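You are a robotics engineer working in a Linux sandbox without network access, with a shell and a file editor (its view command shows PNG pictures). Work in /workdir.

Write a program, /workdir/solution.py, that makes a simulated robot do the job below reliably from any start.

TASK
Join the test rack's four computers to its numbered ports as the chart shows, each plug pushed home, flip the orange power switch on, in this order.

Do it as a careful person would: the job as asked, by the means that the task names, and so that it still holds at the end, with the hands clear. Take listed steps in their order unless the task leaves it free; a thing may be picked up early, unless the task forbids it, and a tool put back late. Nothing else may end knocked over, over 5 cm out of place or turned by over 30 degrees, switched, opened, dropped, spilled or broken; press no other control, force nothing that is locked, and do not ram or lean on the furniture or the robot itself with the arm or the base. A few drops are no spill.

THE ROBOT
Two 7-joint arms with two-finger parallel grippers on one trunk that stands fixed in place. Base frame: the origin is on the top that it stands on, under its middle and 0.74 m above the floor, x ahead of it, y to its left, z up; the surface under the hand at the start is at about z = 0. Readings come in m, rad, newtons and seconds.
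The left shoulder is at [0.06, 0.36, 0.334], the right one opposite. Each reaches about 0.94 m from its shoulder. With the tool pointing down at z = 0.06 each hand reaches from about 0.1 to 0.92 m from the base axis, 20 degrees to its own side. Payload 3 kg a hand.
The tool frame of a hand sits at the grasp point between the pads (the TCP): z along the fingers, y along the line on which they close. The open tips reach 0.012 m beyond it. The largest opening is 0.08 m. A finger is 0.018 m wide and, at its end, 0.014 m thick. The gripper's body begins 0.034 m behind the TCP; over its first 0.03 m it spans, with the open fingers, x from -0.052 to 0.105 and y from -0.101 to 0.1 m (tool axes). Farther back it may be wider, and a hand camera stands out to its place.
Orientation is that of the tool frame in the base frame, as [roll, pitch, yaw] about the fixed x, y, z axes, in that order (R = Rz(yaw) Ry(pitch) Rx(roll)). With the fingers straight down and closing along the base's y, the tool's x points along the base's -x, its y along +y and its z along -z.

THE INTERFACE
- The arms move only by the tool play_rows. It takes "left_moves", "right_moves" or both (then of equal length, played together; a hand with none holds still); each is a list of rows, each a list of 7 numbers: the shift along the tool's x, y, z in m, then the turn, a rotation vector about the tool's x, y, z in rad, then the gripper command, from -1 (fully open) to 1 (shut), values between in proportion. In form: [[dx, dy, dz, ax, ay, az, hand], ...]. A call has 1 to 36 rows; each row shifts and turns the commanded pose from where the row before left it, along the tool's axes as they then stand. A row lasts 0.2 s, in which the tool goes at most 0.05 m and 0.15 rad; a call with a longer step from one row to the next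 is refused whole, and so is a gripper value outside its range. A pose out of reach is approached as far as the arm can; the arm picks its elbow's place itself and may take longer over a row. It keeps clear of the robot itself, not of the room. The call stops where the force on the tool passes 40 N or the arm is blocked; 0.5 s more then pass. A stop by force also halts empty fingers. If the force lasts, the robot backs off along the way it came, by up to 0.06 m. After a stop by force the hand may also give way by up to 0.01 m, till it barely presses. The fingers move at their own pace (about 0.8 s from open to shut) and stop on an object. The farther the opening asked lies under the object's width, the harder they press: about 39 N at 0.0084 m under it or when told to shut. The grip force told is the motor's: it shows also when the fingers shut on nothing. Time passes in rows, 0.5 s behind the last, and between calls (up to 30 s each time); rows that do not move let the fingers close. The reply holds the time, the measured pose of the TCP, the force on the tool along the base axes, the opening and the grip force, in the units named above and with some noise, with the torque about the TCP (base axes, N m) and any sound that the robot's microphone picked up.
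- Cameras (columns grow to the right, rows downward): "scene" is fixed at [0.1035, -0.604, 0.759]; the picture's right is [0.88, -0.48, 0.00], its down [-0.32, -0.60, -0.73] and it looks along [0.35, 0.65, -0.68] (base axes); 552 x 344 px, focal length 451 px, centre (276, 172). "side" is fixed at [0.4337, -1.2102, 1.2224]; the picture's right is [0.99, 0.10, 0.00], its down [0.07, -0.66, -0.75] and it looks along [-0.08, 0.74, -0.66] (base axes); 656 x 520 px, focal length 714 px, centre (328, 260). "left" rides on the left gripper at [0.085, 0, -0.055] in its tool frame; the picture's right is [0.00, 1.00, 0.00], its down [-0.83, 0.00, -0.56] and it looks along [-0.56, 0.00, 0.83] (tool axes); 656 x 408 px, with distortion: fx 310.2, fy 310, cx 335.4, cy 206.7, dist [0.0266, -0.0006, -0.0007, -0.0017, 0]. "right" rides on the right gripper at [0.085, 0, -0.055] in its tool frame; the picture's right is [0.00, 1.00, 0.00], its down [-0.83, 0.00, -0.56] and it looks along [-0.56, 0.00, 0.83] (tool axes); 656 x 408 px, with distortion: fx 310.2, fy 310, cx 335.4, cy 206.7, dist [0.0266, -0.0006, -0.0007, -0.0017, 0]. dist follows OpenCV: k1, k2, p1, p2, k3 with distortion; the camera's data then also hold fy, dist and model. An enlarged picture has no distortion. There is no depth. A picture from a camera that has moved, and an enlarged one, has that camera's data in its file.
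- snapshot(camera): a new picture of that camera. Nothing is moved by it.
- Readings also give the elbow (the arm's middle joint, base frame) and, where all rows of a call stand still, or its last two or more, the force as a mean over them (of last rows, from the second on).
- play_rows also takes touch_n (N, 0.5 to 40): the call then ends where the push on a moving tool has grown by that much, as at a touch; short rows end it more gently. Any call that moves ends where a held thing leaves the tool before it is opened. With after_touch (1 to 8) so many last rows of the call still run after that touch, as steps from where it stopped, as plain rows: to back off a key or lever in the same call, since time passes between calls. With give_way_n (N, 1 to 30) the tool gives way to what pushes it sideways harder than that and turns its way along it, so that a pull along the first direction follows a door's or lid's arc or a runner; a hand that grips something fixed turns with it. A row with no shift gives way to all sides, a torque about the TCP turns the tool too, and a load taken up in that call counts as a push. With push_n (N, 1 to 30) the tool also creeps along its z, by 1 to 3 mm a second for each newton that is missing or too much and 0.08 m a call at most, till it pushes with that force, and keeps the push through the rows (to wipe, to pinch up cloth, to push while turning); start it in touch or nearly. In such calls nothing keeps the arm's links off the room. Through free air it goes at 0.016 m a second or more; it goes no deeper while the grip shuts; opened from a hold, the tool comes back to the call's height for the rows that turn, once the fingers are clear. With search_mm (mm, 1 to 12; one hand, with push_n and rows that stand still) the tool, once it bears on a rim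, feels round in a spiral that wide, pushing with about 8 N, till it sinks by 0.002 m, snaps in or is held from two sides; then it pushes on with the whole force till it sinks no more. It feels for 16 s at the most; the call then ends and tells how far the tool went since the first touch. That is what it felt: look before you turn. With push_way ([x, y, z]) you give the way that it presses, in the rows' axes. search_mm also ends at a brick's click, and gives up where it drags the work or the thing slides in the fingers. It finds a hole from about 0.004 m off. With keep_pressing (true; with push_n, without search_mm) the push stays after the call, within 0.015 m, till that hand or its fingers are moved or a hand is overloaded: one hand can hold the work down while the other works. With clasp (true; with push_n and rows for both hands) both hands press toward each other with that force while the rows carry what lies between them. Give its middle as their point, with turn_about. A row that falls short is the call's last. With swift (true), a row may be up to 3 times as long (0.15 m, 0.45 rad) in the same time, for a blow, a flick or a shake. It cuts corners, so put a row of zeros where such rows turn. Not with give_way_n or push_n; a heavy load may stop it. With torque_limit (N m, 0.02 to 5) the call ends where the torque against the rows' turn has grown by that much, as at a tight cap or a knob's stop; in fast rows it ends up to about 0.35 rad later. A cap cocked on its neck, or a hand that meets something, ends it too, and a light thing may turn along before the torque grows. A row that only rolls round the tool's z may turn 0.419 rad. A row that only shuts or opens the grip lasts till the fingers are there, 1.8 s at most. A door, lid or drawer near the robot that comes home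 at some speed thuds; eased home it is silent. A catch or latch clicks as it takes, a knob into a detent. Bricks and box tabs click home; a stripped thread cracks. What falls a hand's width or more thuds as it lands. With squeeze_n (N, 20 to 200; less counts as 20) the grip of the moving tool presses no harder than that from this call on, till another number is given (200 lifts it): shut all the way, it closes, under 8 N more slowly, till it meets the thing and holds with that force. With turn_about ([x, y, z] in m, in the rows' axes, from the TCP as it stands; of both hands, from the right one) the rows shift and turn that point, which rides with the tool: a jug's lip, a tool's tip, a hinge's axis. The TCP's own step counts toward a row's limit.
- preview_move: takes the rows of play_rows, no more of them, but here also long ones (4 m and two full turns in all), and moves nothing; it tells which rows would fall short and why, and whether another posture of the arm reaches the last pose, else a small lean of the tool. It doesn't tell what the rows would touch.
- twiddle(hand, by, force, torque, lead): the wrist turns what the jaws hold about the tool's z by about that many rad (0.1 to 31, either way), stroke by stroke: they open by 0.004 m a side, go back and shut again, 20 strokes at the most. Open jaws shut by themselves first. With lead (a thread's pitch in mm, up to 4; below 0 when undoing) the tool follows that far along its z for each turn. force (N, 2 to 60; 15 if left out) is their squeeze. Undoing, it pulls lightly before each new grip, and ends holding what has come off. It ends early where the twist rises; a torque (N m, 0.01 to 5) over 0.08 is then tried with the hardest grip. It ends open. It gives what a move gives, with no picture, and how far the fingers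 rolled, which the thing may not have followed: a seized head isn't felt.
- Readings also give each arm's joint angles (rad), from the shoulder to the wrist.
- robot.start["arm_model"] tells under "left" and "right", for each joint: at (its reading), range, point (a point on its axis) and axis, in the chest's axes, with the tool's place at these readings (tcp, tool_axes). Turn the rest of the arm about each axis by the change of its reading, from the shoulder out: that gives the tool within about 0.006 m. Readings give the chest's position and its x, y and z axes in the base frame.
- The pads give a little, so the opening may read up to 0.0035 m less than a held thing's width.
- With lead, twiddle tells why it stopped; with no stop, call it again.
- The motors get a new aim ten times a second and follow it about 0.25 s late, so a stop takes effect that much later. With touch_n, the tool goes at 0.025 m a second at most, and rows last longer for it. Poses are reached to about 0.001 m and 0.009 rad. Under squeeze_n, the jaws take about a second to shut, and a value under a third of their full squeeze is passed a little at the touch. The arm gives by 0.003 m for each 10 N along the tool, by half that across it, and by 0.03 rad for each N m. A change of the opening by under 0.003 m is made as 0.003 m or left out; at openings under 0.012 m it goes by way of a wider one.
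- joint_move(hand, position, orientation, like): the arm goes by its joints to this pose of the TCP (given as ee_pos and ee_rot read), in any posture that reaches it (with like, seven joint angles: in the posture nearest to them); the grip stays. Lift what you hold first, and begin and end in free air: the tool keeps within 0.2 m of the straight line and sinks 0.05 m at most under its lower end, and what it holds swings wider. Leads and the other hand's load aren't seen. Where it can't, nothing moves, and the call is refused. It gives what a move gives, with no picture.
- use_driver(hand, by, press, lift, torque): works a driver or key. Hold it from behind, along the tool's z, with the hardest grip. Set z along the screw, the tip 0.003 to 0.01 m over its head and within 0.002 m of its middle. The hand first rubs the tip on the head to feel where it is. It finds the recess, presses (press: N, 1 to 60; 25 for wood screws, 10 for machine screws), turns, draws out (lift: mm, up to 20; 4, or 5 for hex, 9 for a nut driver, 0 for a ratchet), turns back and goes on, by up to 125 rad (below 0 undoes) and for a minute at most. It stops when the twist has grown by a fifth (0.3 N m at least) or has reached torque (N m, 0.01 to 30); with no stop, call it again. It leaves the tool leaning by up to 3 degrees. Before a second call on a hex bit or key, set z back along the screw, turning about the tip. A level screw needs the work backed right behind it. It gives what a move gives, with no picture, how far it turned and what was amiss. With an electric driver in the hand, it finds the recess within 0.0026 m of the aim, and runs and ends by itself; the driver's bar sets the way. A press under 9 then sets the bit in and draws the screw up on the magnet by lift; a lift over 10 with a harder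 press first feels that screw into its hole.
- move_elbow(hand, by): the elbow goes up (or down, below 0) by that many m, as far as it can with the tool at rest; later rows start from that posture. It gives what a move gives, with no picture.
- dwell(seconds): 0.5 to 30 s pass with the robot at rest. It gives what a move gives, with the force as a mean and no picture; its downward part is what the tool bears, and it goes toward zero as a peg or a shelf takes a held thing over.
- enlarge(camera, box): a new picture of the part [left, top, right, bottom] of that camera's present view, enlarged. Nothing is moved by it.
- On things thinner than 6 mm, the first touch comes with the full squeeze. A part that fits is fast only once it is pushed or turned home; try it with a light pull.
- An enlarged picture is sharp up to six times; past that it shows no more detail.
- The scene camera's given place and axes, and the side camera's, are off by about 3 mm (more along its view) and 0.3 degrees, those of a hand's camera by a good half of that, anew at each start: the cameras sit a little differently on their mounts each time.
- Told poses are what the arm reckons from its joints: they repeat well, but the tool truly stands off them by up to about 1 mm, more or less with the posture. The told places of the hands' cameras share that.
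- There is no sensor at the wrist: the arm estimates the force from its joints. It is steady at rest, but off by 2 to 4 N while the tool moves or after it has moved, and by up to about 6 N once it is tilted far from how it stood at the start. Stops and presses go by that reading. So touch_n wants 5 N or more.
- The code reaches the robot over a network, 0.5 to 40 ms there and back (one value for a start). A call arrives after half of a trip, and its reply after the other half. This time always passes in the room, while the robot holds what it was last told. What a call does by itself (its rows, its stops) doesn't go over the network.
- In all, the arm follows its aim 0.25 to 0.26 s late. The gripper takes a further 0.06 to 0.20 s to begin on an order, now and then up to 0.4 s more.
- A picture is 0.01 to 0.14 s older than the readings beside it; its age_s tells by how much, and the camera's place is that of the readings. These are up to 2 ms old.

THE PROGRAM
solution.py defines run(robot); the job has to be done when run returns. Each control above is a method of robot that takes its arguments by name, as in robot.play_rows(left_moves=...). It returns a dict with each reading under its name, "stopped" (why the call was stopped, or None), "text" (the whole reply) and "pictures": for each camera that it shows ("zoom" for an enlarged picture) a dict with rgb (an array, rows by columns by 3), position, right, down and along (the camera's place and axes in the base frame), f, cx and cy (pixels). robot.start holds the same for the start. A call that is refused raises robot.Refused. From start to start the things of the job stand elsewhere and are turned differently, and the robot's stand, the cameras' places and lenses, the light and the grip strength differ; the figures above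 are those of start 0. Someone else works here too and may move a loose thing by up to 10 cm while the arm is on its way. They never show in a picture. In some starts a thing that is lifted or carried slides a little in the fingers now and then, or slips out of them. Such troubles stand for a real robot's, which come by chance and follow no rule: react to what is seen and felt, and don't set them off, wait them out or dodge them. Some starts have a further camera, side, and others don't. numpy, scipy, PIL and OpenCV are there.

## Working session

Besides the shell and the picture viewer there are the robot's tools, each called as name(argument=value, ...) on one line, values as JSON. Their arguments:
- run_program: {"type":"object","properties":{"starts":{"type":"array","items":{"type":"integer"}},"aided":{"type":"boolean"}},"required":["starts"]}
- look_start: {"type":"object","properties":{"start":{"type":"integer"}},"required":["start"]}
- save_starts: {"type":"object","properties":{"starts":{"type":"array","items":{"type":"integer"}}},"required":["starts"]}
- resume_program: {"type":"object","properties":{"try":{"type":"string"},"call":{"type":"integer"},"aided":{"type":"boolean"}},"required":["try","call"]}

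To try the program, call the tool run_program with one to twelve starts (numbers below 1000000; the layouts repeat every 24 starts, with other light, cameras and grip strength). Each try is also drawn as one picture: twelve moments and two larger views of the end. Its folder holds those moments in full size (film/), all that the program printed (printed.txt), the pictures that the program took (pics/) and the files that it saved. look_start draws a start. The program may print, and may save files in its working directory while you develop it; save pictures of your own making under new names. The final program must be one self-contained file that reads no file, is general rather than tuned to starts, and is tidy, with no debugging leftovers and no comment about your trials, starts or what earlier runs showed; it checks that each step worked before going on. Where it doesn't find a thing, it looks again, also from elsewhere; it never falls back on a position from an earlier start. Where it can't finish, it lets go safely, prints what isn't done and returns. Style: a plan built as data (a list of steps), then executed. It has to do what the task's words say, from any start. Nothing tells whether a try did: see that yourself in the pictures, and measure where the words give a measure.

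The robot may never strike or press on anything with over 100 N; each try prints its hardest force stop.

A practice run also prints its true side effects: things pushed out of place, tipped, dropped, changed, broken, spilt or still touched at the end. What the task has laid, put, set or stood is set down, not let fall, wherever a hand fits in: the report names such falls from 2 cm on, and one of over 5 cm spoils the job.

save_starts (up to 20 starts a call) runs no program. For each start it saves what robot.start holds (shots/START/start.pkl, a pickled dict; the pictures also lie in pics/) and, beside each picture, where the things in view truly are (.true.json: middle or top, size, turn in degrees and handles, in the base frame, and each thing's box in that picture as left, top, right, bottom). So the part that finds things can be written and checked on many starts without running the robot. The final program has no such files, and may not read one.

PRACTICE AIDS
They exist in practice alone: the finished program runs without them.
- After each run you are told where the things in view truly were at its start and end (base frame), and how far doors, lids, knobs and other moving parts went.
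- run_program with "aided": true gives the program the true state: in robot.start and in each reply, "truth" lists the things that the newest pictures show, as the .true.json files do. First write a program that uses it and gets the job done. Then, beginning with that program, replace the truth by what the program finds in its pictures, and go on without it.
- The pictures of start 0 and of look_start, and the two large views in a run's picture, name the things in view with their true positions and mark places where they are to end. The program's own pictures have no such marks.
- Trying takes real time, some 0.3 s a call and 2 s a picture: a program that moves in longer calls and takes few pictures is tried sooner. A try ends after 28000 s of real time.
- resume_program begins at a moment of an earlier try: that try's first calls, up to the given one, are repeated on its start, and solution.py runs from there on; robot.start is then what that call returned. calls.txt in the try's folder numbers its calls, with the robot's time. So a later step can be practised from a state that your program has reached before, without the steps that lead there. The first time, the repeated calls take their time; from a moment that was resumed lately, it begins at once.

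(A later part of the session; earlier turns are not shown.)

```bash
cd /workdir && wc -l src/* && cat src/a_head* src/b_arm* src/c_view*
```

```text
  120 src/a_head.py
  248 src/b_arm.py
  112 src/c_view.py
  159 src/d_rack.py
  212 src/e_plug.py
  108 src/f_room.py
  149 src/f_tidy.py
  553 src/g_job.py
 1661 total
"""Patch a test rack's computers to its ports as the chart shows, then switch it on."""
import re
from dataclasses import dataclass, field, replace
from functools import lru_cache
from itertools import combinations, product

import cv2
import numpy as np
from scipy.optimize import least_squares, linear_sum_assignment, minimize
from scipy.spatial.transform import Rotation

UP = np.array([0.0, 0.0, 1.0])
NOWHERE = np.full((1, 3), 10.0)

# The rack: jacks along its face (left is positive), their height and their frame.
JACK_SIDEWAYS = np.array([215, 146, 80, 48, 16, -16, -48, -80, -146, -215]) * 1e-3
COMPUTER_JACKS = (0, 1, 8, 9)
PORT_JACKS = (2, 3, 4, 5, 6, 7)
JACK_HEIGHT = 0.048
FRAME_OUTER = (0.0095, 0.0075)
FRAME_INNER = (0.0063, 0.0043)
LABEL_HEIGHT = 0.069
RACK_TOP = 0.084
SWITCH_TOP = 0.095
SWITCH_MIDWAY = 0.03

# The leads: their colours, how far apart their ends may be, how far a plugged-in one stands out,
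# and the arc on which a plug swings when it is pushed sideways.
LEAD_HUES = {"red": 0, "yellow": 48, "green": 128, "blue": 222}
LEAD_SPAN = 0.33
LOOP_REACH = 0.235
SWING_RADIUS = 0.17

# A plug, measured from its middle: nose ahead, boot, taper and cable behind.
NOSE_TIP = 0.0235
BOOT_FRONT = 0.0105
BOOT_REAR = -0.0105
TAPER_END = -0.0175
PLUG_TAIL = -0.0235
PLUG_WIDTH = 0.014
PLUG_HEIGHT = 0.012
CONTACTS = np.array([0.0197, 0, 0.004])
CONTACT_PITCH = 0.00102
CONTACT_LENGTH = 0.0043

# The hand, in tool axes.
FINGER_HALF_WIDTH = 0.009
FINGER_THICKNESS = 0.0145
FINGER_TIP = 0.012
HAND_BODY = np.array([[x, y, -0.035] for x in (-0.018, 0, 0.018) for y in np.linspace(-0.101, 0.101, 15)]
                     + [[x, y, -0.065] for x in (-0.029, 0.029) for y in (-0.102, 0.102)]
                     + [[-0.052, y, z] for y in (-0.032, 0.032) for z in (-0.047, -0.06)]
                     + [[x, y, z] for x, z in ((0.075, -0.047), (0.105, -0.062)) for y in (-0.016, 0.016)])

# Ways of working.
CARRY_HEIGHT = 0.074
STAND_OFF = 0.062
SEATED_DEPTH = 0.0125
SURE_GAP = 0.0007
HOME_GAP = 0.003
LOOKOUTS = ((-0.1, 0), (-0.13, -0.1), (-0.13, 0.1), (-0.18, 0), (-0.06, 0))
WORK_DEPTHS = (-0.255, -0.115)
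PLUG_GAP = 0.004
FLAT_WIDTHS = (0.012, 0.0142)
HARDEST_WAY = 12
ATTEMPTS = 6


class Trouble(Exception):
    """A step did not go as planned; the caller may try another way."""


SETBACKS = (Trouble, ArithmeticError, LookupError, ValueError, cv2.error)


def turn(vector):
    return cv2.Rodrigues(np.asarray(vector, float))[0]


def turn_between(first, second):
    """Rotation vector, in base axes, that takes one orientation to another."""
    return Rotation.from_matrix(second @ first.T).as_rotvec()


def tool_axes(heading, tilt=0.0, roll=0.0):
    """Fingers down, camera behind; tilt leans the fingers ahead, roll lifts the left side."""
    return turn([0, 0, heading]) @ turn([roll, 0, 0]) @ turn([0, -tilt, 0]) @ np.diag([-1.0, 1, -1])


@lru_cache
def finger_points(opening):
    """Points round both fingers, at their tips and further up, in tool axes."""
    return np.array([[x, side * (opening / 2 + share * out), z]
                     for x in (-FINGER_HALF_WIDTH, FINGER_HALF_WIDTH) for side in (1, -1) for share in (0, 0.5, 1)
                     for out, z in ((FINGER_THICKNESS, FINGER_TIP), (FINGER_THICKNESS, 0), (0.026, -0.03))])


def level(angle):
    return np.array([np.cos(angle), np.sin(angle), 0.0])


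def raised(place):
    return np.r_[place[:2], CARRY_HEIGHT]


def level_gap(points, place):
    """Least distance, seen from above, of these points from a place."""
    return np.linalg.norm(np.asarray(points)[:, :2] - place[:2], axis=1).min()


def wrapped(angle):
    return (angle + np.pi) % (2 * np.pi) - np.pi


def peak_offset(before, peak, after):
    """Place of a sampled maximum between its neighbours."""
    bend = before - 2 * peak + after
    return 0.5 * (before - after) / bend if bend < 0 else 0.0


class Linkage:
    """Kinematics of one arm, and the choice of a roomy posture for a pose."""

    def __init__(self, start, side):
        model = start["arm_model"][side]
        chest, origin = np.array(start["chest axes"]).T, np.array(start["chest position"])
        self.rest = np.array(model["at"])
        self.axes = np.array(model["axis"]) @ chest.T
        self.axes /= np.linalg.norm(self.axes, axis=1)[:, None]
        self.points = np.array(model["point"]) @ chest.T + origin
        self.tcp = chest @ model["tcp"] + origin
        self.tool = Rotation.from_matrix(chest @ np.array(model["tool_axes"]).T).as_matrix()
        self.low, self.high = np.array(model["range"]).T
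        self.sign = 1 if side == "left" else -1
        self.shoulder = self.points[0]
        self.known, self.refused = {}, []

    def forward(self, joints):
        """Place and axes of the tool, the Jacobian, and a point on each joint."""
        axes, points = np.empty((7, 3)), np.empty((7, 3))
        spin, shift = np.eye(3), np.zeros(3)
        for i in range(7):
            axes[i], points[i] = spin @ self.axes[i], spin @ self.points[i] + shift
            spin = spin @ turn(self.axes[i] * (joints[i] - self.rest[i]))
            shift = points[i] - spin @ self.points[i]
        place = spin @ self.tcp + shift
        jacobian = np.vstack([np.cross(axes, place - points).T, 0.3 * axes.T])
        return place, spin @ self.tool, jacobian, points

    def solve(self, joints, place, axes=None, fixed=None):
        """Nearby joints that reach a place, and an orientation if one is given; or None."""
        for _ in range(20):
            now, now_axes, jacobian, _ = self.forward(joints)
            error = np.r_[place - now, np.zeros(3) if axes is None else 0.3 * turn_between(now_axes, axes)]
            if axes is None:
                jacobian[3:] *= 0.003
            if np.linalg.norm(error) < 3e-4:
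                return joints
            if fixed is not None:
                jacobian[:, fixed] = 0
            step = jacobian.T @ np.linalg.solve(jacobian @ jacobian.T + 1e-5 * np.eye(6), error)
            joints = np.clip(joints + step * min(1, 0.5 / abs(step).max()), self.low, self.high)
        return None

    def awkwardness(self, joints):
        """Grows near joint ends, singular, stretched and refused postures, the mast, the bases and the sides."""
        place, axes, jacobian, points = self.forward(joints)
        margin = np.minimum(joints - self.low, self.high - joints)
        share = np.linspace(0, 1, 6)[:, None]
        links = np.vstack([points[3] + share * (points[4] - points[3]), points[2], points[6]])
        hand = place + HAND_BODY @ axes.T
        mast, own, other = np.zeros(2), self.shoulder[:2], self.shoulder[:2] * [1, -1]
        crowding = np.maximum(0, [max(0.16 - level_gap(links, mast), 0.08 - level_gap(hand, mast)),
                                  10 * (0.044 - level_gap(hand, mast)),
                                  4 * (0.128 - min(level_gap(hand, own), level_gap(hand, other))),
                                  0.2 - level_gap(links[4:6], own), 3 * (0.225 - level_gap(links[4:6], other)),
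                                  (self.sign * links[:, 1]).max() - abs(own[1]) - 0.03, 0.25 * (1.25 - joints[3])])
        return (np.sum(0.05 / (margin + 0.01)) + 0.3 * joints[4] ** 2 + 0.3 * joints[2] ** 2
                + 0.004 / np.linalg.svd(jacobian, compute_uv=False)[-1] + 1000 * crowding @ crowding
                + sum(4 * np.exp(-4 * np.sum((joints - other)[:6] ** 2)) for other in self.refused))

    def avoid(self, joints):
        self.known, self.refused = {}, [*self.refused, joints]

    def postures(self, place, axes):
        """(cost, joints) of the postures that reach a pose."""
        reach, heading = np.arctan2(*(place - self.shoulder)[1::-1]), np.arctan2(-axes[1, 0], -axes[0, 0])
        found = []
        for wrist in np.linspace(-1.2, 1.2, 9):
            last = wrapped(self.sign * (heading - reach) - wrist + 0.8) - 0.8
            seed = np.clip([-self.sign * reach, 0.3, 0, 2.5, wrist, 0.3, last], self.low, self.high)
            found.append(self.solve(seed, place, axes, fixed=4))
        return [(self.awkwardness(joints), joints) for joints in found if joints is not None]

    def approaches(self, place, axes, back=0.0):
        """(cost, joints) of the postures over a pose, and so far back, from which the tool can go down to it."""
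        key = tuple(np.r_[place, axes.ravel()].round(4))
            ways = [(cost, joints, self.solve(joints, place, axes, fixed=4))
                    for cost, joints in self.postures(raised(place - back), axes)]
            self.known[key] = [(max(cost, self.awkwardness(low)), over) for cost, over, low in ways if low is not None]

    def chain(self, first, last, limit):
        """Cost and postures of the easiest way between two poses that turns the hand the short way round."""
        ways = [(cost + later + 0.1 * np.sum((end - start) ** 2), (start, end))
                for cost, start in self.approaches(*first) if cost < limit for later, end in self.approaches(*last)
                if abs((end - start) @ [1, 0, 1, 0, -1, 0, -1]) < 3.4]
        return min(ways, key=lambda way: way[0], default=(np.inf, None))


class Arm:
    """Moves and pictures of one hand; keeps track of the pose that it was last told."""

    def __init__(self, robot, readings, side):
        self.robot, self.readings, self.side = robot, readings, side
        self.linkage = Linkage(robot.start, side)
        self.grip, self.latched, self.camera = -1.0, False, None
        self.aim_at_present_pose()

    @property
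    def place(self):
        return np.array(self.readings[self.side + "_ee_pos"])

    @property
    def axes(self):
        return Rotation.from_euler("xyz", self.readings[self.side + "_ee_rot"]).as_matrix()

    @property
    def joints(self):
        return np.array(self.readings[self.side + "_joint angles"])

    @property
    def force(self):
        return np.array(self.readings[self.side + "_contact_force"])

    @property
    def opening(self):
        return self.readings[self.side + "_width"]

    def aim_at_present_pose(self):
        self.aim, self.aim_axes = self.place, self.axes

    def call(self, control, **arguments):
        try:
            reply = getattr(self.robot, control)(**arguments)
        except self.robot.Refused as refusal:
            raise Trouble(f"{control} was refused: {refusal}") from None
        self.readings.update(reply)
        for sound in re.findall(r"\b(snap|pop)\b", reply["text"]):
            self.latched = sound == "snap"
        return reply

    def play(self, rows, **options):
        reply = self.call("play_rows", **{self.side + "_moves": rows}, **options)
        pressed = "push_n" in options
        short = "out of reach" in reply["text"] and not pressed and np.linalg.norm(self.aim - self.place) > 0.003
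        if reply["stopped"] or short or pressed:
            self.aim_at_present_pose()
        if short:
            self.linkage.avoid(self.joints)
            raise Trouble("a move fell short")
        return reply

    def line(self, place, axes=None, step=0.02, **options):
        """Straight move of the tool; returns the reply."""
        axes = self.aim_axes if axes is None else axes
        shift, spin = place - self.aim, self.aim_axes.T @ turn_between(self.aim_axes, axes)
        count = int(np.ceil(max(np.linalg.norm(shift) / step, np.linalg.norm(spin) / 0.08, 1)))
        count = min(count, 36)
        rows = [[*((self.aim_axes @ turn(spin * i / count)).T @ shift / count).tolist(),
                 *(spin / count).tolist(), self.grip] for i in range(count)]
        self.aim, self.aim_axes = np.array(place), axes
        return self.play(rows, **options)

    def lower(self, place, axes=None):
        """Go down gently, but no further than to a touch; tells whether the tool got there."""
        self.line(place, axes, step=0.004, touch_n=7)
        return self.place[2] < place[2] + 0.003

    def rest(self, rows=1, **options):
        return self.play([[0.0] * 6 + [self.grip]] * rows, **options)

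    def set_opening(self, width):
        grip = float(1 - width / 0.04)
        if grip != self.grip:
            self.grip = grip
            self.rest()

    def travel(self, place, axes, room, slack=0.12, like=None):
        """Move by the joints into a roomy posture, the hand clear of the room and near the straight way."""
        near, weight = (self.joints, 0.05) if like is None else (like, 1.0)
        options = sorted(self.linkage.postures(place, axes),
                         key=lambda item: item[0] + weight * np.sum((item[1] - near) ** 2))
        for _, joints in options[:6]:
            stations = self.stations(self.joints, joints, room, slack)
            if stations is None:
                continue
            goals = [self.linkage.forward(station)[:2] for station in stations[:-1]] + [(place, axes)]
            try:
                stopped = any(self.joint_move(station, *goal)["stopped"] for station, goal in zip(stations, goals))
            except Trouble:
                continue
            if stopped:
                self.aim_at_present_pose()
                raise Trouble("the arm was stopped on its way")
            return
        raise Trouble("the arm finds no way to that pose")

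    def joint_move(self, joints, place, axes):
        try:
            reply = self.call("joint_move", hand=self.side, position=place.tolist(), like=joints.tolist(),
                              orientation=Rotation.from_matrix(axes).as_euler("xyz").tolist())
        except Trouble:
            self.linkage.avoid(joints)
            raise
        self.aim, self.aim_axes = np.array(place), axes
        return reply

    def stations(self, first, last, room, slack, depth=0):
        """Postures between which plain joint moves are safe; None if none are found."""
        shares = np.linspace(0, 1, 9 + 2 * int(4 * abs(last - first).max()))[:, None]
        way = first + shares * (last - first)
        poses = [self.linkage.forward(joints)[:2] for joints in way]
        places = np.array([place for place, _ in poses])
        clear, low = np.transpose([(room.clearance(*pose, self.opening), pose[0][2]) for pose in poses])
        crowded = np.array([self.linkage.awkwardness(joints) for joints in way])
        straight = places[0] + shares * (places[-1] - places[0])
        if (clear.min() > min(0.012, clear[0] - 0.002, clear[-1] - 0.002)
                and low.min() > min(low[0], low[-1]) - slack / 4
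                and crowded.max() < max(crowded[0], crowded[-1]) + 1.5
                and np.linalg.norm(places - straight, axis=1).max() < slack):
            return [last]
        if depth == 4:
            return None
        half = len(way) // 2
        place = straight[half] + UP * min(slack / 4, 0.1 * abs(last - first).max())
        axes = turn(turn_between(poses[0][1], poses[-1][1]) / 2) @ poses[0][1]
        middles = [self.linkage.solve(way[half], place, wanted) for wanted in (axes, None)]
        for middle in sorted((joints for joints in middles if joints is not None), key=self.linkage.awkwardness):
            before = self.stations(first, middle, room, slack, depth + 1)
            after = before and self.stations(middle, last, room, slack, depth + 1)
            if after:
                return before + after
        return None

    def snapshot(self):
        return self.call("snapshot", camera=self.side)["pictures"][self.side]

    def calibrate(self):
        self.camera = Camera(self.snapshot(), self.place, self.axes, self.opening)

    def view(self, picture=None):
        return self.camera.view(self.place, self.axes, picture)

    def look(self):
        return self.view(self.snapshot())

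    def look_closer(self, point, width):
        """Enlarged picture, so many pixels wide, round a point of the room."""
        whole = self.view()
        size = np.array(whole.rgb.shape[1::-1])
        half = size * width / size[0] / 2
        middle = np.clip(whole.pixels(point), half, size - half)
        box = [int(edge) for edge in (*(middle - half), *(middle + half))]
        return self.view(self.call("enlarge", camera=self.side, box=box)["pictures"]["zoom"])


class View:
    """A picture and the camera that took it."""

    def __init__(self, picture, place, axes):
        self.rgb, self.place, self.axes = picture["rgb"], place, axes
        self.focal = np.array([picture["f"], picture.get("fy", picture["f"])])
        self.centre = np.array([picture["cx"], picture["cy"]]) - 0.5
        self.distortion = np.array(picture.get("dist", np.zeros(5)), float)

    def pixels(self, points):
        local = (np.asarray(points) - self.place) @ self.axes.T
        depth = np.maximum(local[..., 2], 1e-4)
        x, y = np.clip(local[..., 0] / depth, -3, 3), np.clip(local[..., 1] / depth, -3, 3)
        k1, k2, p1, p2, k3 = self.distortion
        square = x * x + y * y
        radial = 1 + square * (k1 + square * (k2 + square * k3))
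        bent = np.stack([x * radial + 2 * p1 * x * y + p2 * (square + 2 * x * x),
                         y * radial + 2 * p2 * x * y + p1 * (square + 2 * y * y)], -1)
        return bent * self.focal + self.centre

    def ray(self, pixel):
        flat = ((np.asarray(pixel, float) - self.centre) / self.focal).reshape(1, 1, 2)
        return np.r_[cv2.undistortPoints(flat, np.eye(3), self.distortion).ravel(), 1] @ self.axes

    def on_plane(self, direction, point, normal):
        return self.place + direction * ((point - self.place) @ normal) / (direction @ normal)

    def shows(self, points, border=0):
        pixels = self.pixels(points)
        size = np.array(self.rgb.shape[1::-1]) - 1
        return np.all((pixels >= border) & (pixels <= size - border), axis=-1)

    def sample(self, image, points):
        return sample(image, self.pixels(points))

    def flatten(self, image, middle, across, down, size, scale):
        """The image as it lies on a plane of the room: size in pixels, scale in m a pixel."""
        columns, rows = [(np.arange(n) - (n - 1) / 2) * scale for n in size]
        return self.sample(image, middle + columns[None, :, None] * across + rows[:, None, None] * down)


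def sample(image, pixels):
    where = np.atleast_2d(pixels[..., 0]).astype(np.float32), np.atleast_2d(pixels[..., 1]).astype(np.float32)
    return cv2.remap(image, *where, cv2.INTER_LINEAR).reshape(pixels.shape[:-1] + image.shape[2:])


def log_brightness(rgb, blur=0.7):
    return cv2.GaussianBlur(np.log(rgb.astype(np.float32).mean(2) + 8), (0, 0), blur)


def best_match(scores):
    """Highest score of a map and its (column, row), between pixels; None on the map's rim."""
    _, best, _, (column, row) = cv2.minMaxLoc(scores)
    if not (0 < column < scores.shape[1] - 1 and 0 < row < scores.shape[0] - 1):
        return best, None
    return best, np.array([column + peak_offset(*scores[row, column - 1:column + 2]),
                           row + peak_offset(*scores[row - 1:row + 2, column])])


# Edges of a dark finger pad: tool x, distance out from its gripping face, tool z; in mm.
PAD_EDGES = np.array([[[8.8, -1.1, 9.7], [8.8, 9.0, 9.8]], [[8.8, 9.0, 9.8], [8.8, 9.3, -5.5]],
                      [[8.8, 8.0, -5.7], [-8.8, 8.3, -5.4]], [[-8.8, 8.3, -5.4], [-8.8, 0, -5.2]],
                      [[-8.8, 0, -5.2], [-8.8, 0, 1.3]]]) * 1e-3


class Camera:
    """A hand's camera. Its told place on the hand is corrected by what it sees of known things."""

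    def __init__(self, picture, place, axes, opening):
        self.picture, self.change, self.pads = picture, np.zeros(6), None
        self.told_place = axes.T @ (picture["position"] - place)
        self.told_axes = np.array([picture[key] for key in ("right", "down", "along")]) @ axes
        self.opening = opening
        for _ in range(3):
            self.pads = self.spot_pads()
            self.adjust()

    def view(self, place, axes, picture=None):
        """The view from a pose of the tool."""
        return View(picture or self.picture, place + axes @ (self.told_place + self.change[:3]),
                    turn(self.change[3:]) @ self.told_axes @ axes.T)

    def pad_outlines(self, onward=0.0):
        """Pixels along the edges of both pads."""
        share = onward + np.linspace(0.12, 0.88, 12)[:, None]
        outline = (PAD_EDGES[:, :1] + share * np.diff(PAD_EDGES, axis=1) + [0, self.opening / 2, 0]).reshape(-1, 3)
        return self.view(np.zeros(3), np.eye(3)).pixels([outline, outline * [1, -1, 1]])

    def spot_pads(self):
        """Pixels of the middles of both pads' outlines in the first picture, or None."""
        bright, seen = log_brightness(self.picture["rgb"]), []
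        shifts = np.stack(np.meshgrid(*[np.arange(-36.0, 37)] * 2), -1)
        for side, pixels, onward in zip((1, -1), self.pad_outlines(), self.pad_outlines(0.01)):
            outward = side * (onward - pixels)[:, ::-1] * [1, -1] / np.linalg.norm(onward - pixels, axis=1)[:, None]
            contrast = sum(np.tanh(2 * (sample(bright, shifts + pixel + out) - sample(bright, shifts + pixel - out)))
                           for pixel, out in zip(pixels, outward)) / len(pixels)
            score, where = best_match(contrast.astype(np.float32))
            if where is None or score < 0.25:
                return None
            seen.append(pixels.mean(0) + where + shifts[0, 0])
        return np.array(seen)

    def adjust(self, misses=lambda unknowns: [], guess=()):
        """Fit the camera's place, with further unknowns, to the pads and to further misses in pixels."""
        def all_misses(values):
            self.change = values[:6]
            pads = [] if self.pads is None else self.pad_outlines().mean(1) - self.pads
            return np.r_[self.change / np.repeat([0.003, 0.006], 3), np.ravel(pads), np.ravel(misses(values[6:]))]

        values = least_squares(all_misses, np.r_[self.change, guess], loss="soft_l1", x_scale=1e-3).x
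        self.change = values[:6]
        return values[6:]
```

```bash
cd /workdir && cat src/e_plug* src/d_rack*
```

```text
def plug_points():
    """Points (ahead, left, up) on a plug's coloured part, and ones just off it."""
    ring = np.array([[1, 0], [0.9, 0.9], [0, 1], [-0.9, 0.9], [-1, 0], [-0.9, -0.9], [0, -1], [0.9, -0.9]])
    sections = [(9.3, 6.4, 5.5), (7, 6.5, 5.5), (3, 6.5, 5.5), (-2, 6.5, 5.5), (-7, 6.5, 5.5), (-10.5, 6.4, 5.4),
                (-14, 4.5, 4), (-17, 2.9, 2.9), (-20, 2.5, 2.5), (-23, 2, 2)]
    on = [[ahead, *(point * (wide, high))] for ahead, wide, high in sections for point in ring
          if ahead < 0 or point[1] >= 0]
    off = [[ahead, left, 4] for ahead in (14.5, 16.5, 19, 22) for left in (-5, -1, 1, 5)]
    off += [[ahead, side * left, 0] for ahead, left in ((5, 14), (-5, 14), (-19, 9), (-23, 8)) for side in (1, -1)]
    return np.array(on) * 1e-3, np.array(off) * 1e-3


ON_PLUG, OFF_PLUG = plug_points()


@dataclass(eq=False)
class Plug:
    """A loose plug, how well it fits the picture, and points of the table on which other leads lie."""
    colour: str
    place: np.ndarray
    heading: float
    score: float = 0.0
    cables: np.ndarray = field(default_factory=NOWHERE.copy)

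    def points(self, ahead, left=0.0):
        ahead, left = np.broadcast_arrays(ahead, left)
        return self.place + np.stack([ahead, left, 0 * ahead], -1) @ turn([0, 0, self.heading]).T

    def outline(self, cable=0.01):
        ahead = np.arange(NOSE_TIP, PLUG_TAIL - cable, -0.004)
        half = np.interp(ahead, [PLUG_TAIL, TAPER_END, BOOT_REAR], [0.003, 0.004, PLUG_WIDTH / 2])
        return np.vstack([self.points(ahead, half), self.points(ahead, -half)])

    def finger_room(self, ahead=-0.003, opening=0.025, skew=0.0):
        """Points of the table under fingers that stand open round the plug."""
        along, out = np.reshape(np.meshgrid(np.linspace(-1, 1, 5) * FINGER_HALF_WIDTH,
                                            opening / 2 + np.linspace(0, FINGER_THICKNESS, 4)), (2, -1))
        hand = replace(self, place=self.points(ahead), heading=self.heading + skew)
        return np.vstack([hand.points(along, out), hand.points(along, -out)])

    def shifted(self, shift):
        return replace(self, place=self.place + shift)

    def swung(self, sideways):
        heading = self.heading + sideways / SWING_RADIUS
        return replace(self, place=self.points(-SWING_RADIUS) + SWING_RADIUS * level(heading), heading=heading)

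    def pushed(self, shift):
        """The plug after a push; one from the side swings it at the end of its cable."""
        sideways = shift @ level(self.heading + np.pi / 2)
        if abs(sideways) < 0.6 * np.linalg.norm(shift):
            return self.shifted(shift)
        return self.swung(shift @ shift / sideways)

    def touches(self, points, cable=0.0):
        """Whether the plug, or so much of its cable, is at any of these points."""
        return self.distance(points, cable).min() < PLUG_GAP

    @property
    def covered(self):
        """Whether another lead lies across the plug."""
        ahead, left, _ = ((self.cables - self.place) @ turn([0, 0, self.heading])).T
        flank = left[(BOOT_REAR < ahead) & (ahead < NOSE_TIP + 0.003) & (abs(abs(left) - 0.009) < 0.003)]
        return np.any(flank > 0) and np.any(flank < 0)

    def beside(self, other):
        """How far the other plug lies to the left, across the mean of both headings."""
        return (other.place - self.place) @ level(self.heading + wrapped(other.heading - self.heading) / 2 + np.pi / 2)

    def overlaps(self, other):
        return np.mean(self.distance(other.points(np.linspace(TAPER_END, BOOT_FRONT, 10))) < 0.002) > 0.25

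    def distance(self, points, cable=0.0):
        ahead, left, _ = ((points - self.place) @ turn([0, 0, self.heading])).T
        half = np.interp(ahead, [TAPER_END, BOOT_REAR], [0.004, PLUG_WIDTH / 2])
        return np.maximum(np.maximum(ahead - NOSE_TIP, PLUG_TAIL - cable - ahead), abs(left) - half)


class Sight:
    """What a picture tells about the leads."""

    def __init__(self, view):
        self.view, self.colours = view, colour_maps(view.rgb)
        self.any_lead = np.maximum.reduce(list(self.colours.values()))

    def cover(self, points):
        return self.view.sample(self.any_lead, points)

    def likeness(self, colour, places, axes):
        """How well a plug of that colour fits the picture at each pose; other leads may cross it."""
        own = self.colours[colour]
        on, off = [self.view.pixels(places[:, None] + points @ np.swapaxes(axes, -1, -2))
                   for points in (ON_PLUG, OFF_PLUG)]
        return (0.4 * sample(own, on) + 0.6 * sample(self.any_lead, on)).mean(1) - 0.6 * sample(own, off).mean(1)

    def fit(self, plug):
        """The best fitting level pose near a plug's."""
        grid = np.stack(np.meshgrid(*[np.linspace(-1, 1, 5)] * 3), -1).reshape(-1, 3)
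        for reach in (0.003, 0.0015, 0.0007):
            places, headings = plug.place + reach * grid * [1, 1, 0], plug.heading + 50 * reach * grid[:, 2]
            scores = self.likeness(plug.colour, places, Rotation.from_rotvec(np.outer(headings, UP)).as_matrix())
            best = scores.argmax()
            plug = Plug(plug.colour, places[best], wrapped(headings[best]), scores[best])
        return plug

    def guesses(self, colour, places):
        """Distinct poses at these places that a plug of that colour may have."""
        headings, found = np.linspace(-np.pi, np.pi, 36, endpoint=False), []
        scores = np.array([self.likeness(colour, places, turn(heading * UP)[None]) for heading in headings])
        while len(found) < 10 and scores.max() > 0.5:
            row, column = np.unravel_index(scores.argmax(), scores.shape)
            found.append(self.fit(Plug(colour, places[column], headings[row])))
            scores[np.outer(abs(wrapped(headings - headings[row])) < 0.8,
                            np.linalg.norm(places - places[column], axis=1) < 0.009)] = 0
        return found

    def plugs(self, rack, seated, expected=()):
        """The loose plugs before the rack; seated maps jacks to colours. Expected poses win a close call."""
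        table = rack.point(np.arange(-0.38, 0, 0.001)[:, None], np.arange(-0.3, 0.3, 0.001), PLUG_HEIGHT / 2)
        thickness = cv2.distanceTransform((self.cover(table) > 0.4).astype(np.uint8), cv2.DIST_L2, 5)
        table, thick, found = table[::3, ::3], thickness[::3, ::3] > 3.5, []
        for colour, own in self.colours.items():
            places = table[thick & (self.view.sample(own, table) > 0.3)]
            jacks = [jack for jack in seated if seated[jack] == colour]
            for jack in jacks:
                boot = rack.jack(jack) - 0.018 * rack.inward
                places = places[np.linalg.norm(self.view.on_plane(boot - self.view.place, table[0, 0], UP) - places,
                                               axis=1) > 0.022]
            guesses = self.guesses(colour, places) if len(places) else []
            refound = [self.fit(plug) for plug in expected if plug.colour == colour]
            guesses += [replace(plug, score=plug.score + 0.08) for plug in refound if plug.score > 0.7]
            groups = [group for count in range(3 - len(jacks)) for group in combinations(guesses, count)
                      if not any(first.overlaps(second) for first, second in combinations(group, 2))]
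            found += max(groups, key=lambda group: sum(plug.score - 0.62 for plug in group))
        leads = table[self.cover(table) > 0.5]
        for plug in found:
            itself = (plug.distance(leads, 0.03) < 0.005) & (self.view.sample(self.colours[plug.colour], leads) > 0.3)
            plug.cables = leads[~itself]
        return found

    def lies_on_top(self, first, second):
        """Whether the lead runs unbroken from one of its plugs to the other, so that none lies across it."""
        lead = np.pad(self.colours[first.colour] > 0.3, 1, constant_values=True)
        parts = cv2.connectedComponents(lead.astype(np.uint8))[1][1:-1, 1:-1]
        (left, top), (right, bottom) = self.view.pixels([first.place, second.place]).round().astype(int)
        return parts[top, left] == parts[bottom, right] > 0

    def standing_out(self, colour, rack, jack):
        """How far the plug in a jack is from being home; None if there is none."""
        shifts = np.arange(-0.004, 0.016, 0.0005)
        places = rack.point(SEATED_DEPTH - NOSE_TIP - shifts, JACK_SIDEWAYS[jack], JACK_HEIGHT)
        scores = cv2.GaussianBlur(self.likeness(colour, places, rack.axes[None]), (0, 0), 1)
        return shifts[scores.argmax()] if scores.max() > 0.6 else None


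def shows_gold(view, middle, axes):
    """Whether the picture has the warm colour of contacts on a plug's nose."""
    nose = view.flatten(view.rgb, middle + axes @ CONTACTS, axes[:, 1], axes[:, 0], (88, 24), 2.5e-4)
    red, _, blue = cv2.split(cv2.GaussianBlur(nose.astype(np.float32), (0, 0), 2))
    warmth = (red - blue) / (red + blue + 10)
    warmth -= np.percentile(warmth, 30)
    return np.mean((0.04 < warmth) & (warmth < 0.35)) > 0.07


def spot_contacts(view, near):
    """Middle of a held plug's eight gold contacts and their length in pixels; or None."""
    red, _, blue = cv2.split(cv2.GaussianBlur(view.rgb.astype(np.float32), (0, 0), 0.8))
    pitch = CONTACT_PITCH * view.focal[0] / ((near - view.place) @ view.axes[2])
    stripes = np.gradient(red - blue, axis=1)
    half = np.array([9, 16]) * pitch
    (left, top), (right, bottom) = np.maximum(0, view.pixels(near) + [-half, half]).astype(int)
    window = np.clip(stripes[top:bottom, left:right], -12, 12)
    columns, rows = np.meshgrid(*[np.arange(-int(reach * pitch), int(reach * pitch) + 1) for reach in (5, 2.2)])
    if np.any(np.less(window.shape, np.add(columns.shape, 3))):
        return None
    length = abs(np.diff(view.pixels([near, near + CONTACT_LENGTH * level(0)])[:, 1]))

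    def match(spacing, slope):
        across, down = columns / spacing, rows - slope * columns
        pattern = np.sin(2 * np.pi * across) * (abs(across) < 4) * np.clip(length / 2 - abs(down) + 0.5, 0, 1)
        return best_match(cv2.matchTemplate(window, pattern.astype(np.float32), cv2.TM_CCOEFF_NORMED))

    shape = max(product(pitch * np.linspace(0.88, 1.12, 9), (-0.12, 0, 0.12)), key=lambda values: match(*values)[0])
    simplex = shape + np.diag([0.02 * pitch, 0.05, 0])[:, :2]
    spacing, slope = minimize(lambda values: -match(*values)[0], shape, method="Nelder-Mead",
                              options=dict(initial_simplex=simplex, xatol=0.005, fatol=1e-4)).x
    score, where = match(spacing, slope)
    if score < 0.6 or where is None:
        return None
    middle = where + [left + columns.max(), top + rows.max()]
    across, down = np.meshgrid(np.arange(-4, 4, 0.125) * spacing, np.arange(-4.5 * pitch, 4.5 * pitch, 0.1))
    patch = sample(stripes, middle + np.stack([across, down + slope * across], -1))
    strength = abs(patch @ np.exp(2j * np.pi * across[0] / spacing))
    striped = down[strength > strength.max() / 2, 0]
    middle[1] += striped.mean()
    first, last = [view.ray(middle + side * spacing * np.array([1, slope])) for side in (-0.5, 0.5)]
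    return view.place + CONTACT_PITCH / np.linalg.norm(last - first) * view.ray(middle), 0.1 * len(striped)


def held_plug(view, colour, middle, axes):
    """Middle and axes (ahead, left, up) of a held plug, near the given ones; None if its contacts do not show."""
    sight, seen = Sight(view), spot_contacts(view, middle + axes @ CONTACTS)
    if seen is None:
        return None
    contacts, length = seen
    poses = np.array([axes @ turn([0, pitch, 0]) for pitch in np.linspace(-0.6, 0.6, 121)])
    lengths = np.ptp([view.pixels(contacts + end * CONTACT_LENGTH * poses[:, :, 0])[:, 1] for end in (-0.5, 0.5)], 0)
    axes = poses[np.argmax(sight.likeness(colour, contacts - poses @ CONTACTS, poses) - 0.05 * abs(lengths - length))]
    expected = middle + axes @ CONTACTS
    if abs(contacts[2] - expected[2]) < 0.002:
        contacts = view.on_plane(contacts - view.place, (contacts + expected) / 2, UP)
    return contacts - axes @ CONTACTS, axes
def colour_maps(rgb):
    """For each lead's colour, how surely each pixel has it (0 to 1)."""
    image = cv2.GaussianBlur(rgb.astype(np.float32), (0, 0), 0.6)
    some = image[::4, ::4].reshape(-1, 3) + 1
    grey = some[(some.min(1) > 0.7 * some.max(1)) & (some.max(1) > 30)]
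    if len(grey):
        image /= np.median(grey / grey.mean(1, keepdims=True), axis=0)
    hue, saturation, value = cv2.split(cv2.cvtColor(image, cv2.COLOR_RGB2HSV))
    maps = {}
    for name, own in LEAD_HUES.items():
        vivid = saturation * value / (value + 12) * np.clip((22 - abs((hue - own + 180) % 360 - 180)) / 6, 0, 1)
        full = np.maximum(cv2.dilate(vivid, np.ones((7, 7), np.uint8)), 0.45)
        maps[name] = np.clip((vivid / full - 0.33) / 0.45, 0, 1)
    return maps


def paleness(rgb):
    return np.sqrt(rgb.min(2).astype(np.float32))


def frame_pattern(sideways, scale):
    """How jack frames at these places look on the rack's face, at so many m a pixel."""
    size = np.array([2 * max(abs(sideways)) + 0.025, 0.019]) // scale
    across, down = [(np.arange(4 * n) - (4 * n - 1) / 2) * scale / 4 for n in size]
    across, down = abs(across[:, None] + sideways).min(1), abs(down)[:, None]
    frames = [(across < half[0]) & (down < half[1]) for half in (FRAME_OUTER, FRAME_INNER)]
    pattern = (frames[0] & ~frames[1]).astype(np.float32)
    return cv2.GaussianBlur(cv2.resize(pattern, size.astype(int), interpolation=cv2.INTER_AREA), (0, 0), 0.8)


class Rack:
    """The rack's place: the middle of its face at table height, and its heading."""

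    def __init__(self, origin, heading):
        self.origin, self.heading = origin, heading
        self.axes = turn([0, 0, heading])
        self.inward, self.left = self.axes.T[:2]

    def point(self, depth, sideways, height):
        return self.origin + np.stack(np.broadcast_arrays(depth, sideways, height), -1) @ self.axes.T

    def local(self, points):
        """Depth behind the face (below 0 in front of it), distance to the left, height."""
        return (points - self.origin) @ self.axes

    def jack(self, number):
        return self.point(0, JACK_SIDEWAYS[number], JACK_HEIGHT)

    def match(self, view, image, middle, pattern, scale, reach):
        """Score and place of the pattern on the face, within reach (across, up) of a point."""
        margin = (np.array(reach) / scale).astype(int)
        face = view.flatten(image, middle, -self.left, -UP, pattern.shape[::-1] + 2 * margin, scale)
        score, where = best_match(cv2.matchTemplate(face, pattern, cv2.TM_CCOEFF_NORMED))
        if where is None:
            return 0.0, middle
        across, down = (where - margin) * scale
        return score, middle - across * self.left - down * UP

    def spot_jacks(self, view):
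        """The pixel of each jack that shows near its expected place."""
        pale, pattern = paleness(view.rgb), frame_pattern(np.zeros(1), 2.5e-4)
        matches = {number: self.match(view, pale, self.jack(number), pattern, 2.5e-4, (0.008, 0.008))
                   for number in range(len(JACK_SIDEWAYS)) if view.shows(self.jack(number), 20)}
        return {number: view.pixels(place) for number, (score, place) in matches.items() if score > 0.55}

    def loop_area(self, jacks):
        """Points of the table over which a lead hangs once it joins these two jacks."""
        middle, half = JACK_SIDEWAYS[list(jacks)].mean(), np.ptp(JACK_SIDEWAYS[list(jacks)]) / 2 + 0.02
        angle, share = np.reshape(np.meshgrid(np.linspace(0, np.pi, 41), np.linspace(0, 1, 9)), (2, -1))
        return self.point(-LOOP_REACH * np.sin(angle), middle + share * half * np.cos(angle), 0)


def find_rack(view):
    """Search the picture for the row of ten jacks."""
    pale, pattern, found = paleness(view.rgb), frame_pattern(JACK_SIDEWAYS, 0.0015), []
    for heading, distance in product(np.linspace(-0.15, 0.15, 11), np.arange(0.1, 0.36, 0.004)):
        rack = Rack(view.place * [1, 1, 0] + distance * level(heading), heading)
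        score, middle = rack.match(view, pale, rack.point(0, 0, JACK_HEIGHT), pattern, 0.0015, (0.2, 0.004))
        found.append((score, Rack(middle * [1, 1, 0], heading)))
    score, rack = max(found, key=lambda item: item[0])
    return rack if score > 0.4 and len(rack.spot_jacks(view)) >= 6 else None


def fit_rack(rack, camera, shots):
    """Fit the rack's place and the camera's to the jacks seen from several poses of the tool."""
    def placed(unknowns):
        return Rack(np.r_[unknowns[:2], 0], unknowns[2])

    def misses(unknowns):
        return [camera.view(*pose).pixels(placed(unknowns).jack(number)) - pixel
                for pose, seen in shots for number, pixel in seen.items()]

    return placed(camera.adjust(misses, [*rack.origin[:2], rack.heading]))


def glyph(patch):
    """The pale sign nearest the middle of a dark patch, cropped and scaled for comparison."""
    rows, columns = patch.shape
    core = patch[rows // 4:-rows // 4, columns // 4:-columns // 4]
    dark, light = np.percentile(core, [10, 95])
    _, labels, boxes, middles = cv2.connectedComponentsWithStats((patch > (dark + light) / 2).astype(np.uint8))
    signs = [n for n, (left, top, width, height, _) in enumerate(boxes)
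             if n and height > rows / 5 and min(left, top, columns - left - width, rows - top - height) > 0]
    if not signs:
        raise Trouble("a label cannot be read")
    sign = min(signs, key=lambda n: np.hypot(*(middles[n] - [columns / 2, rows / 2])))
    left, top, width, height, _ = boxes[sign]
    shape = (labels[top:top + height, left:left + width] == sign).astype(np.float32)
    shape = cv2.GaussianBlur(cv2.resize(shape, (24, 32), interpolation=cv2.INTER_AREA), (0, 0), 1.2).ravel()
    shape -= shape.mean()
    return shape / (np.linalg.norm(shape) + 1e-6)


def rack_label(view, rack, number):
    middle = rack.point(0, JACK_SIDEWAYS[number], LABEL_HEIGHT)
    return glyph(view.flatten(paleness(view.rgb), middle, -rack.left, -UP, (104, 104), 2.5e-4))


def chart_lines(view, rack):
    """Pixels of the left and right end of each coloured line on the chart, the top one first."""
    lines = {}
    for name, colour in colour_maps(view.rgb).items():
        count, labels, boxes, _ = cv2.connectedComponentsWithStats((colour > 0.5).astype(np.uint8))
        for part in sorted(range(1, count), key=lambda n: -boxes[n, 4])[:4]:
            pixels = np.argwhere(labels == part)[:, ::-1].astype(float)
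            middle = pixels.mean(0)
            along, across = np.linalg.eigh(np.cov(pixels.T, bias=True))[1].T[::-1]
            spread = (pixels - middle) @ along
            ends = [middle + end * along for end in (spread.min(), spread.max())]
            if np.ptp(spread) > max(60, 40 * np.std((pixels - middle) @ across)):
                lines[name] = sorted(ends, key=lambda end: -view.ray(end) @ rack.left)
                break
    if len(lines) < len(LEAD_HUES):
        raise Trouble("the chart's lines are not all in view")
    return dict(sorted(lines.items(), key=lambda line: -view.ray(np.mean(line[1], 0))[2]))


def read_chart(view, rack, labels):
    """For each lead's colour, the jacks (computer, port) whose labels stand at its line's ends."""
    lines = chart_lines(view, rack)
    corners = np.array([[end, row] for row in range(len(lines)) for end in (0, 1)], float)
    ends = np.reshape(list(lines.values()), (-1, 2))
    mapping = cv2.findHomography(corners, ends)[0]
    if mapping is None or abs(cv2.perspectiveTransform(corners[None], mapping)[0] - ends).max() > 6:
        raise Trouble("a part of the chart is hidden")
    tile = np.stack(np.meshgrid(np.linspace(-0.12, 0.12, 96), np.linspace(-0.45, 0.45, 96)), -1)
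    pale = paleness(view.rgb)
    columns = [np.array([glyph(sample(pale, cv2.perspectiveTransform(tile + [across, row], mapping)))
                         for row in range(len(lines))]) @ np.transpose(labels) for across in (-0.115, 1.115)]
    columns.sort(key=lambda likeness: -likeness[:, COMPUTER_JACKS].max(1).sum())
    chosen = []
    for likeness, jacks in zip(columns, (COMPUTER_JACKS, PORT_JACKS)):
        rows, best = linear_sum_assignment(likeness[:, jacks], maximize=True)
        if likeness[:, jacks][rows, best].min() < 0.75:
            raise Trouble("the chart's signs are not clear")
        chosen.append([jacks[n] for n in best])
    return dict(zip(lines, zip(*chosen)))
```

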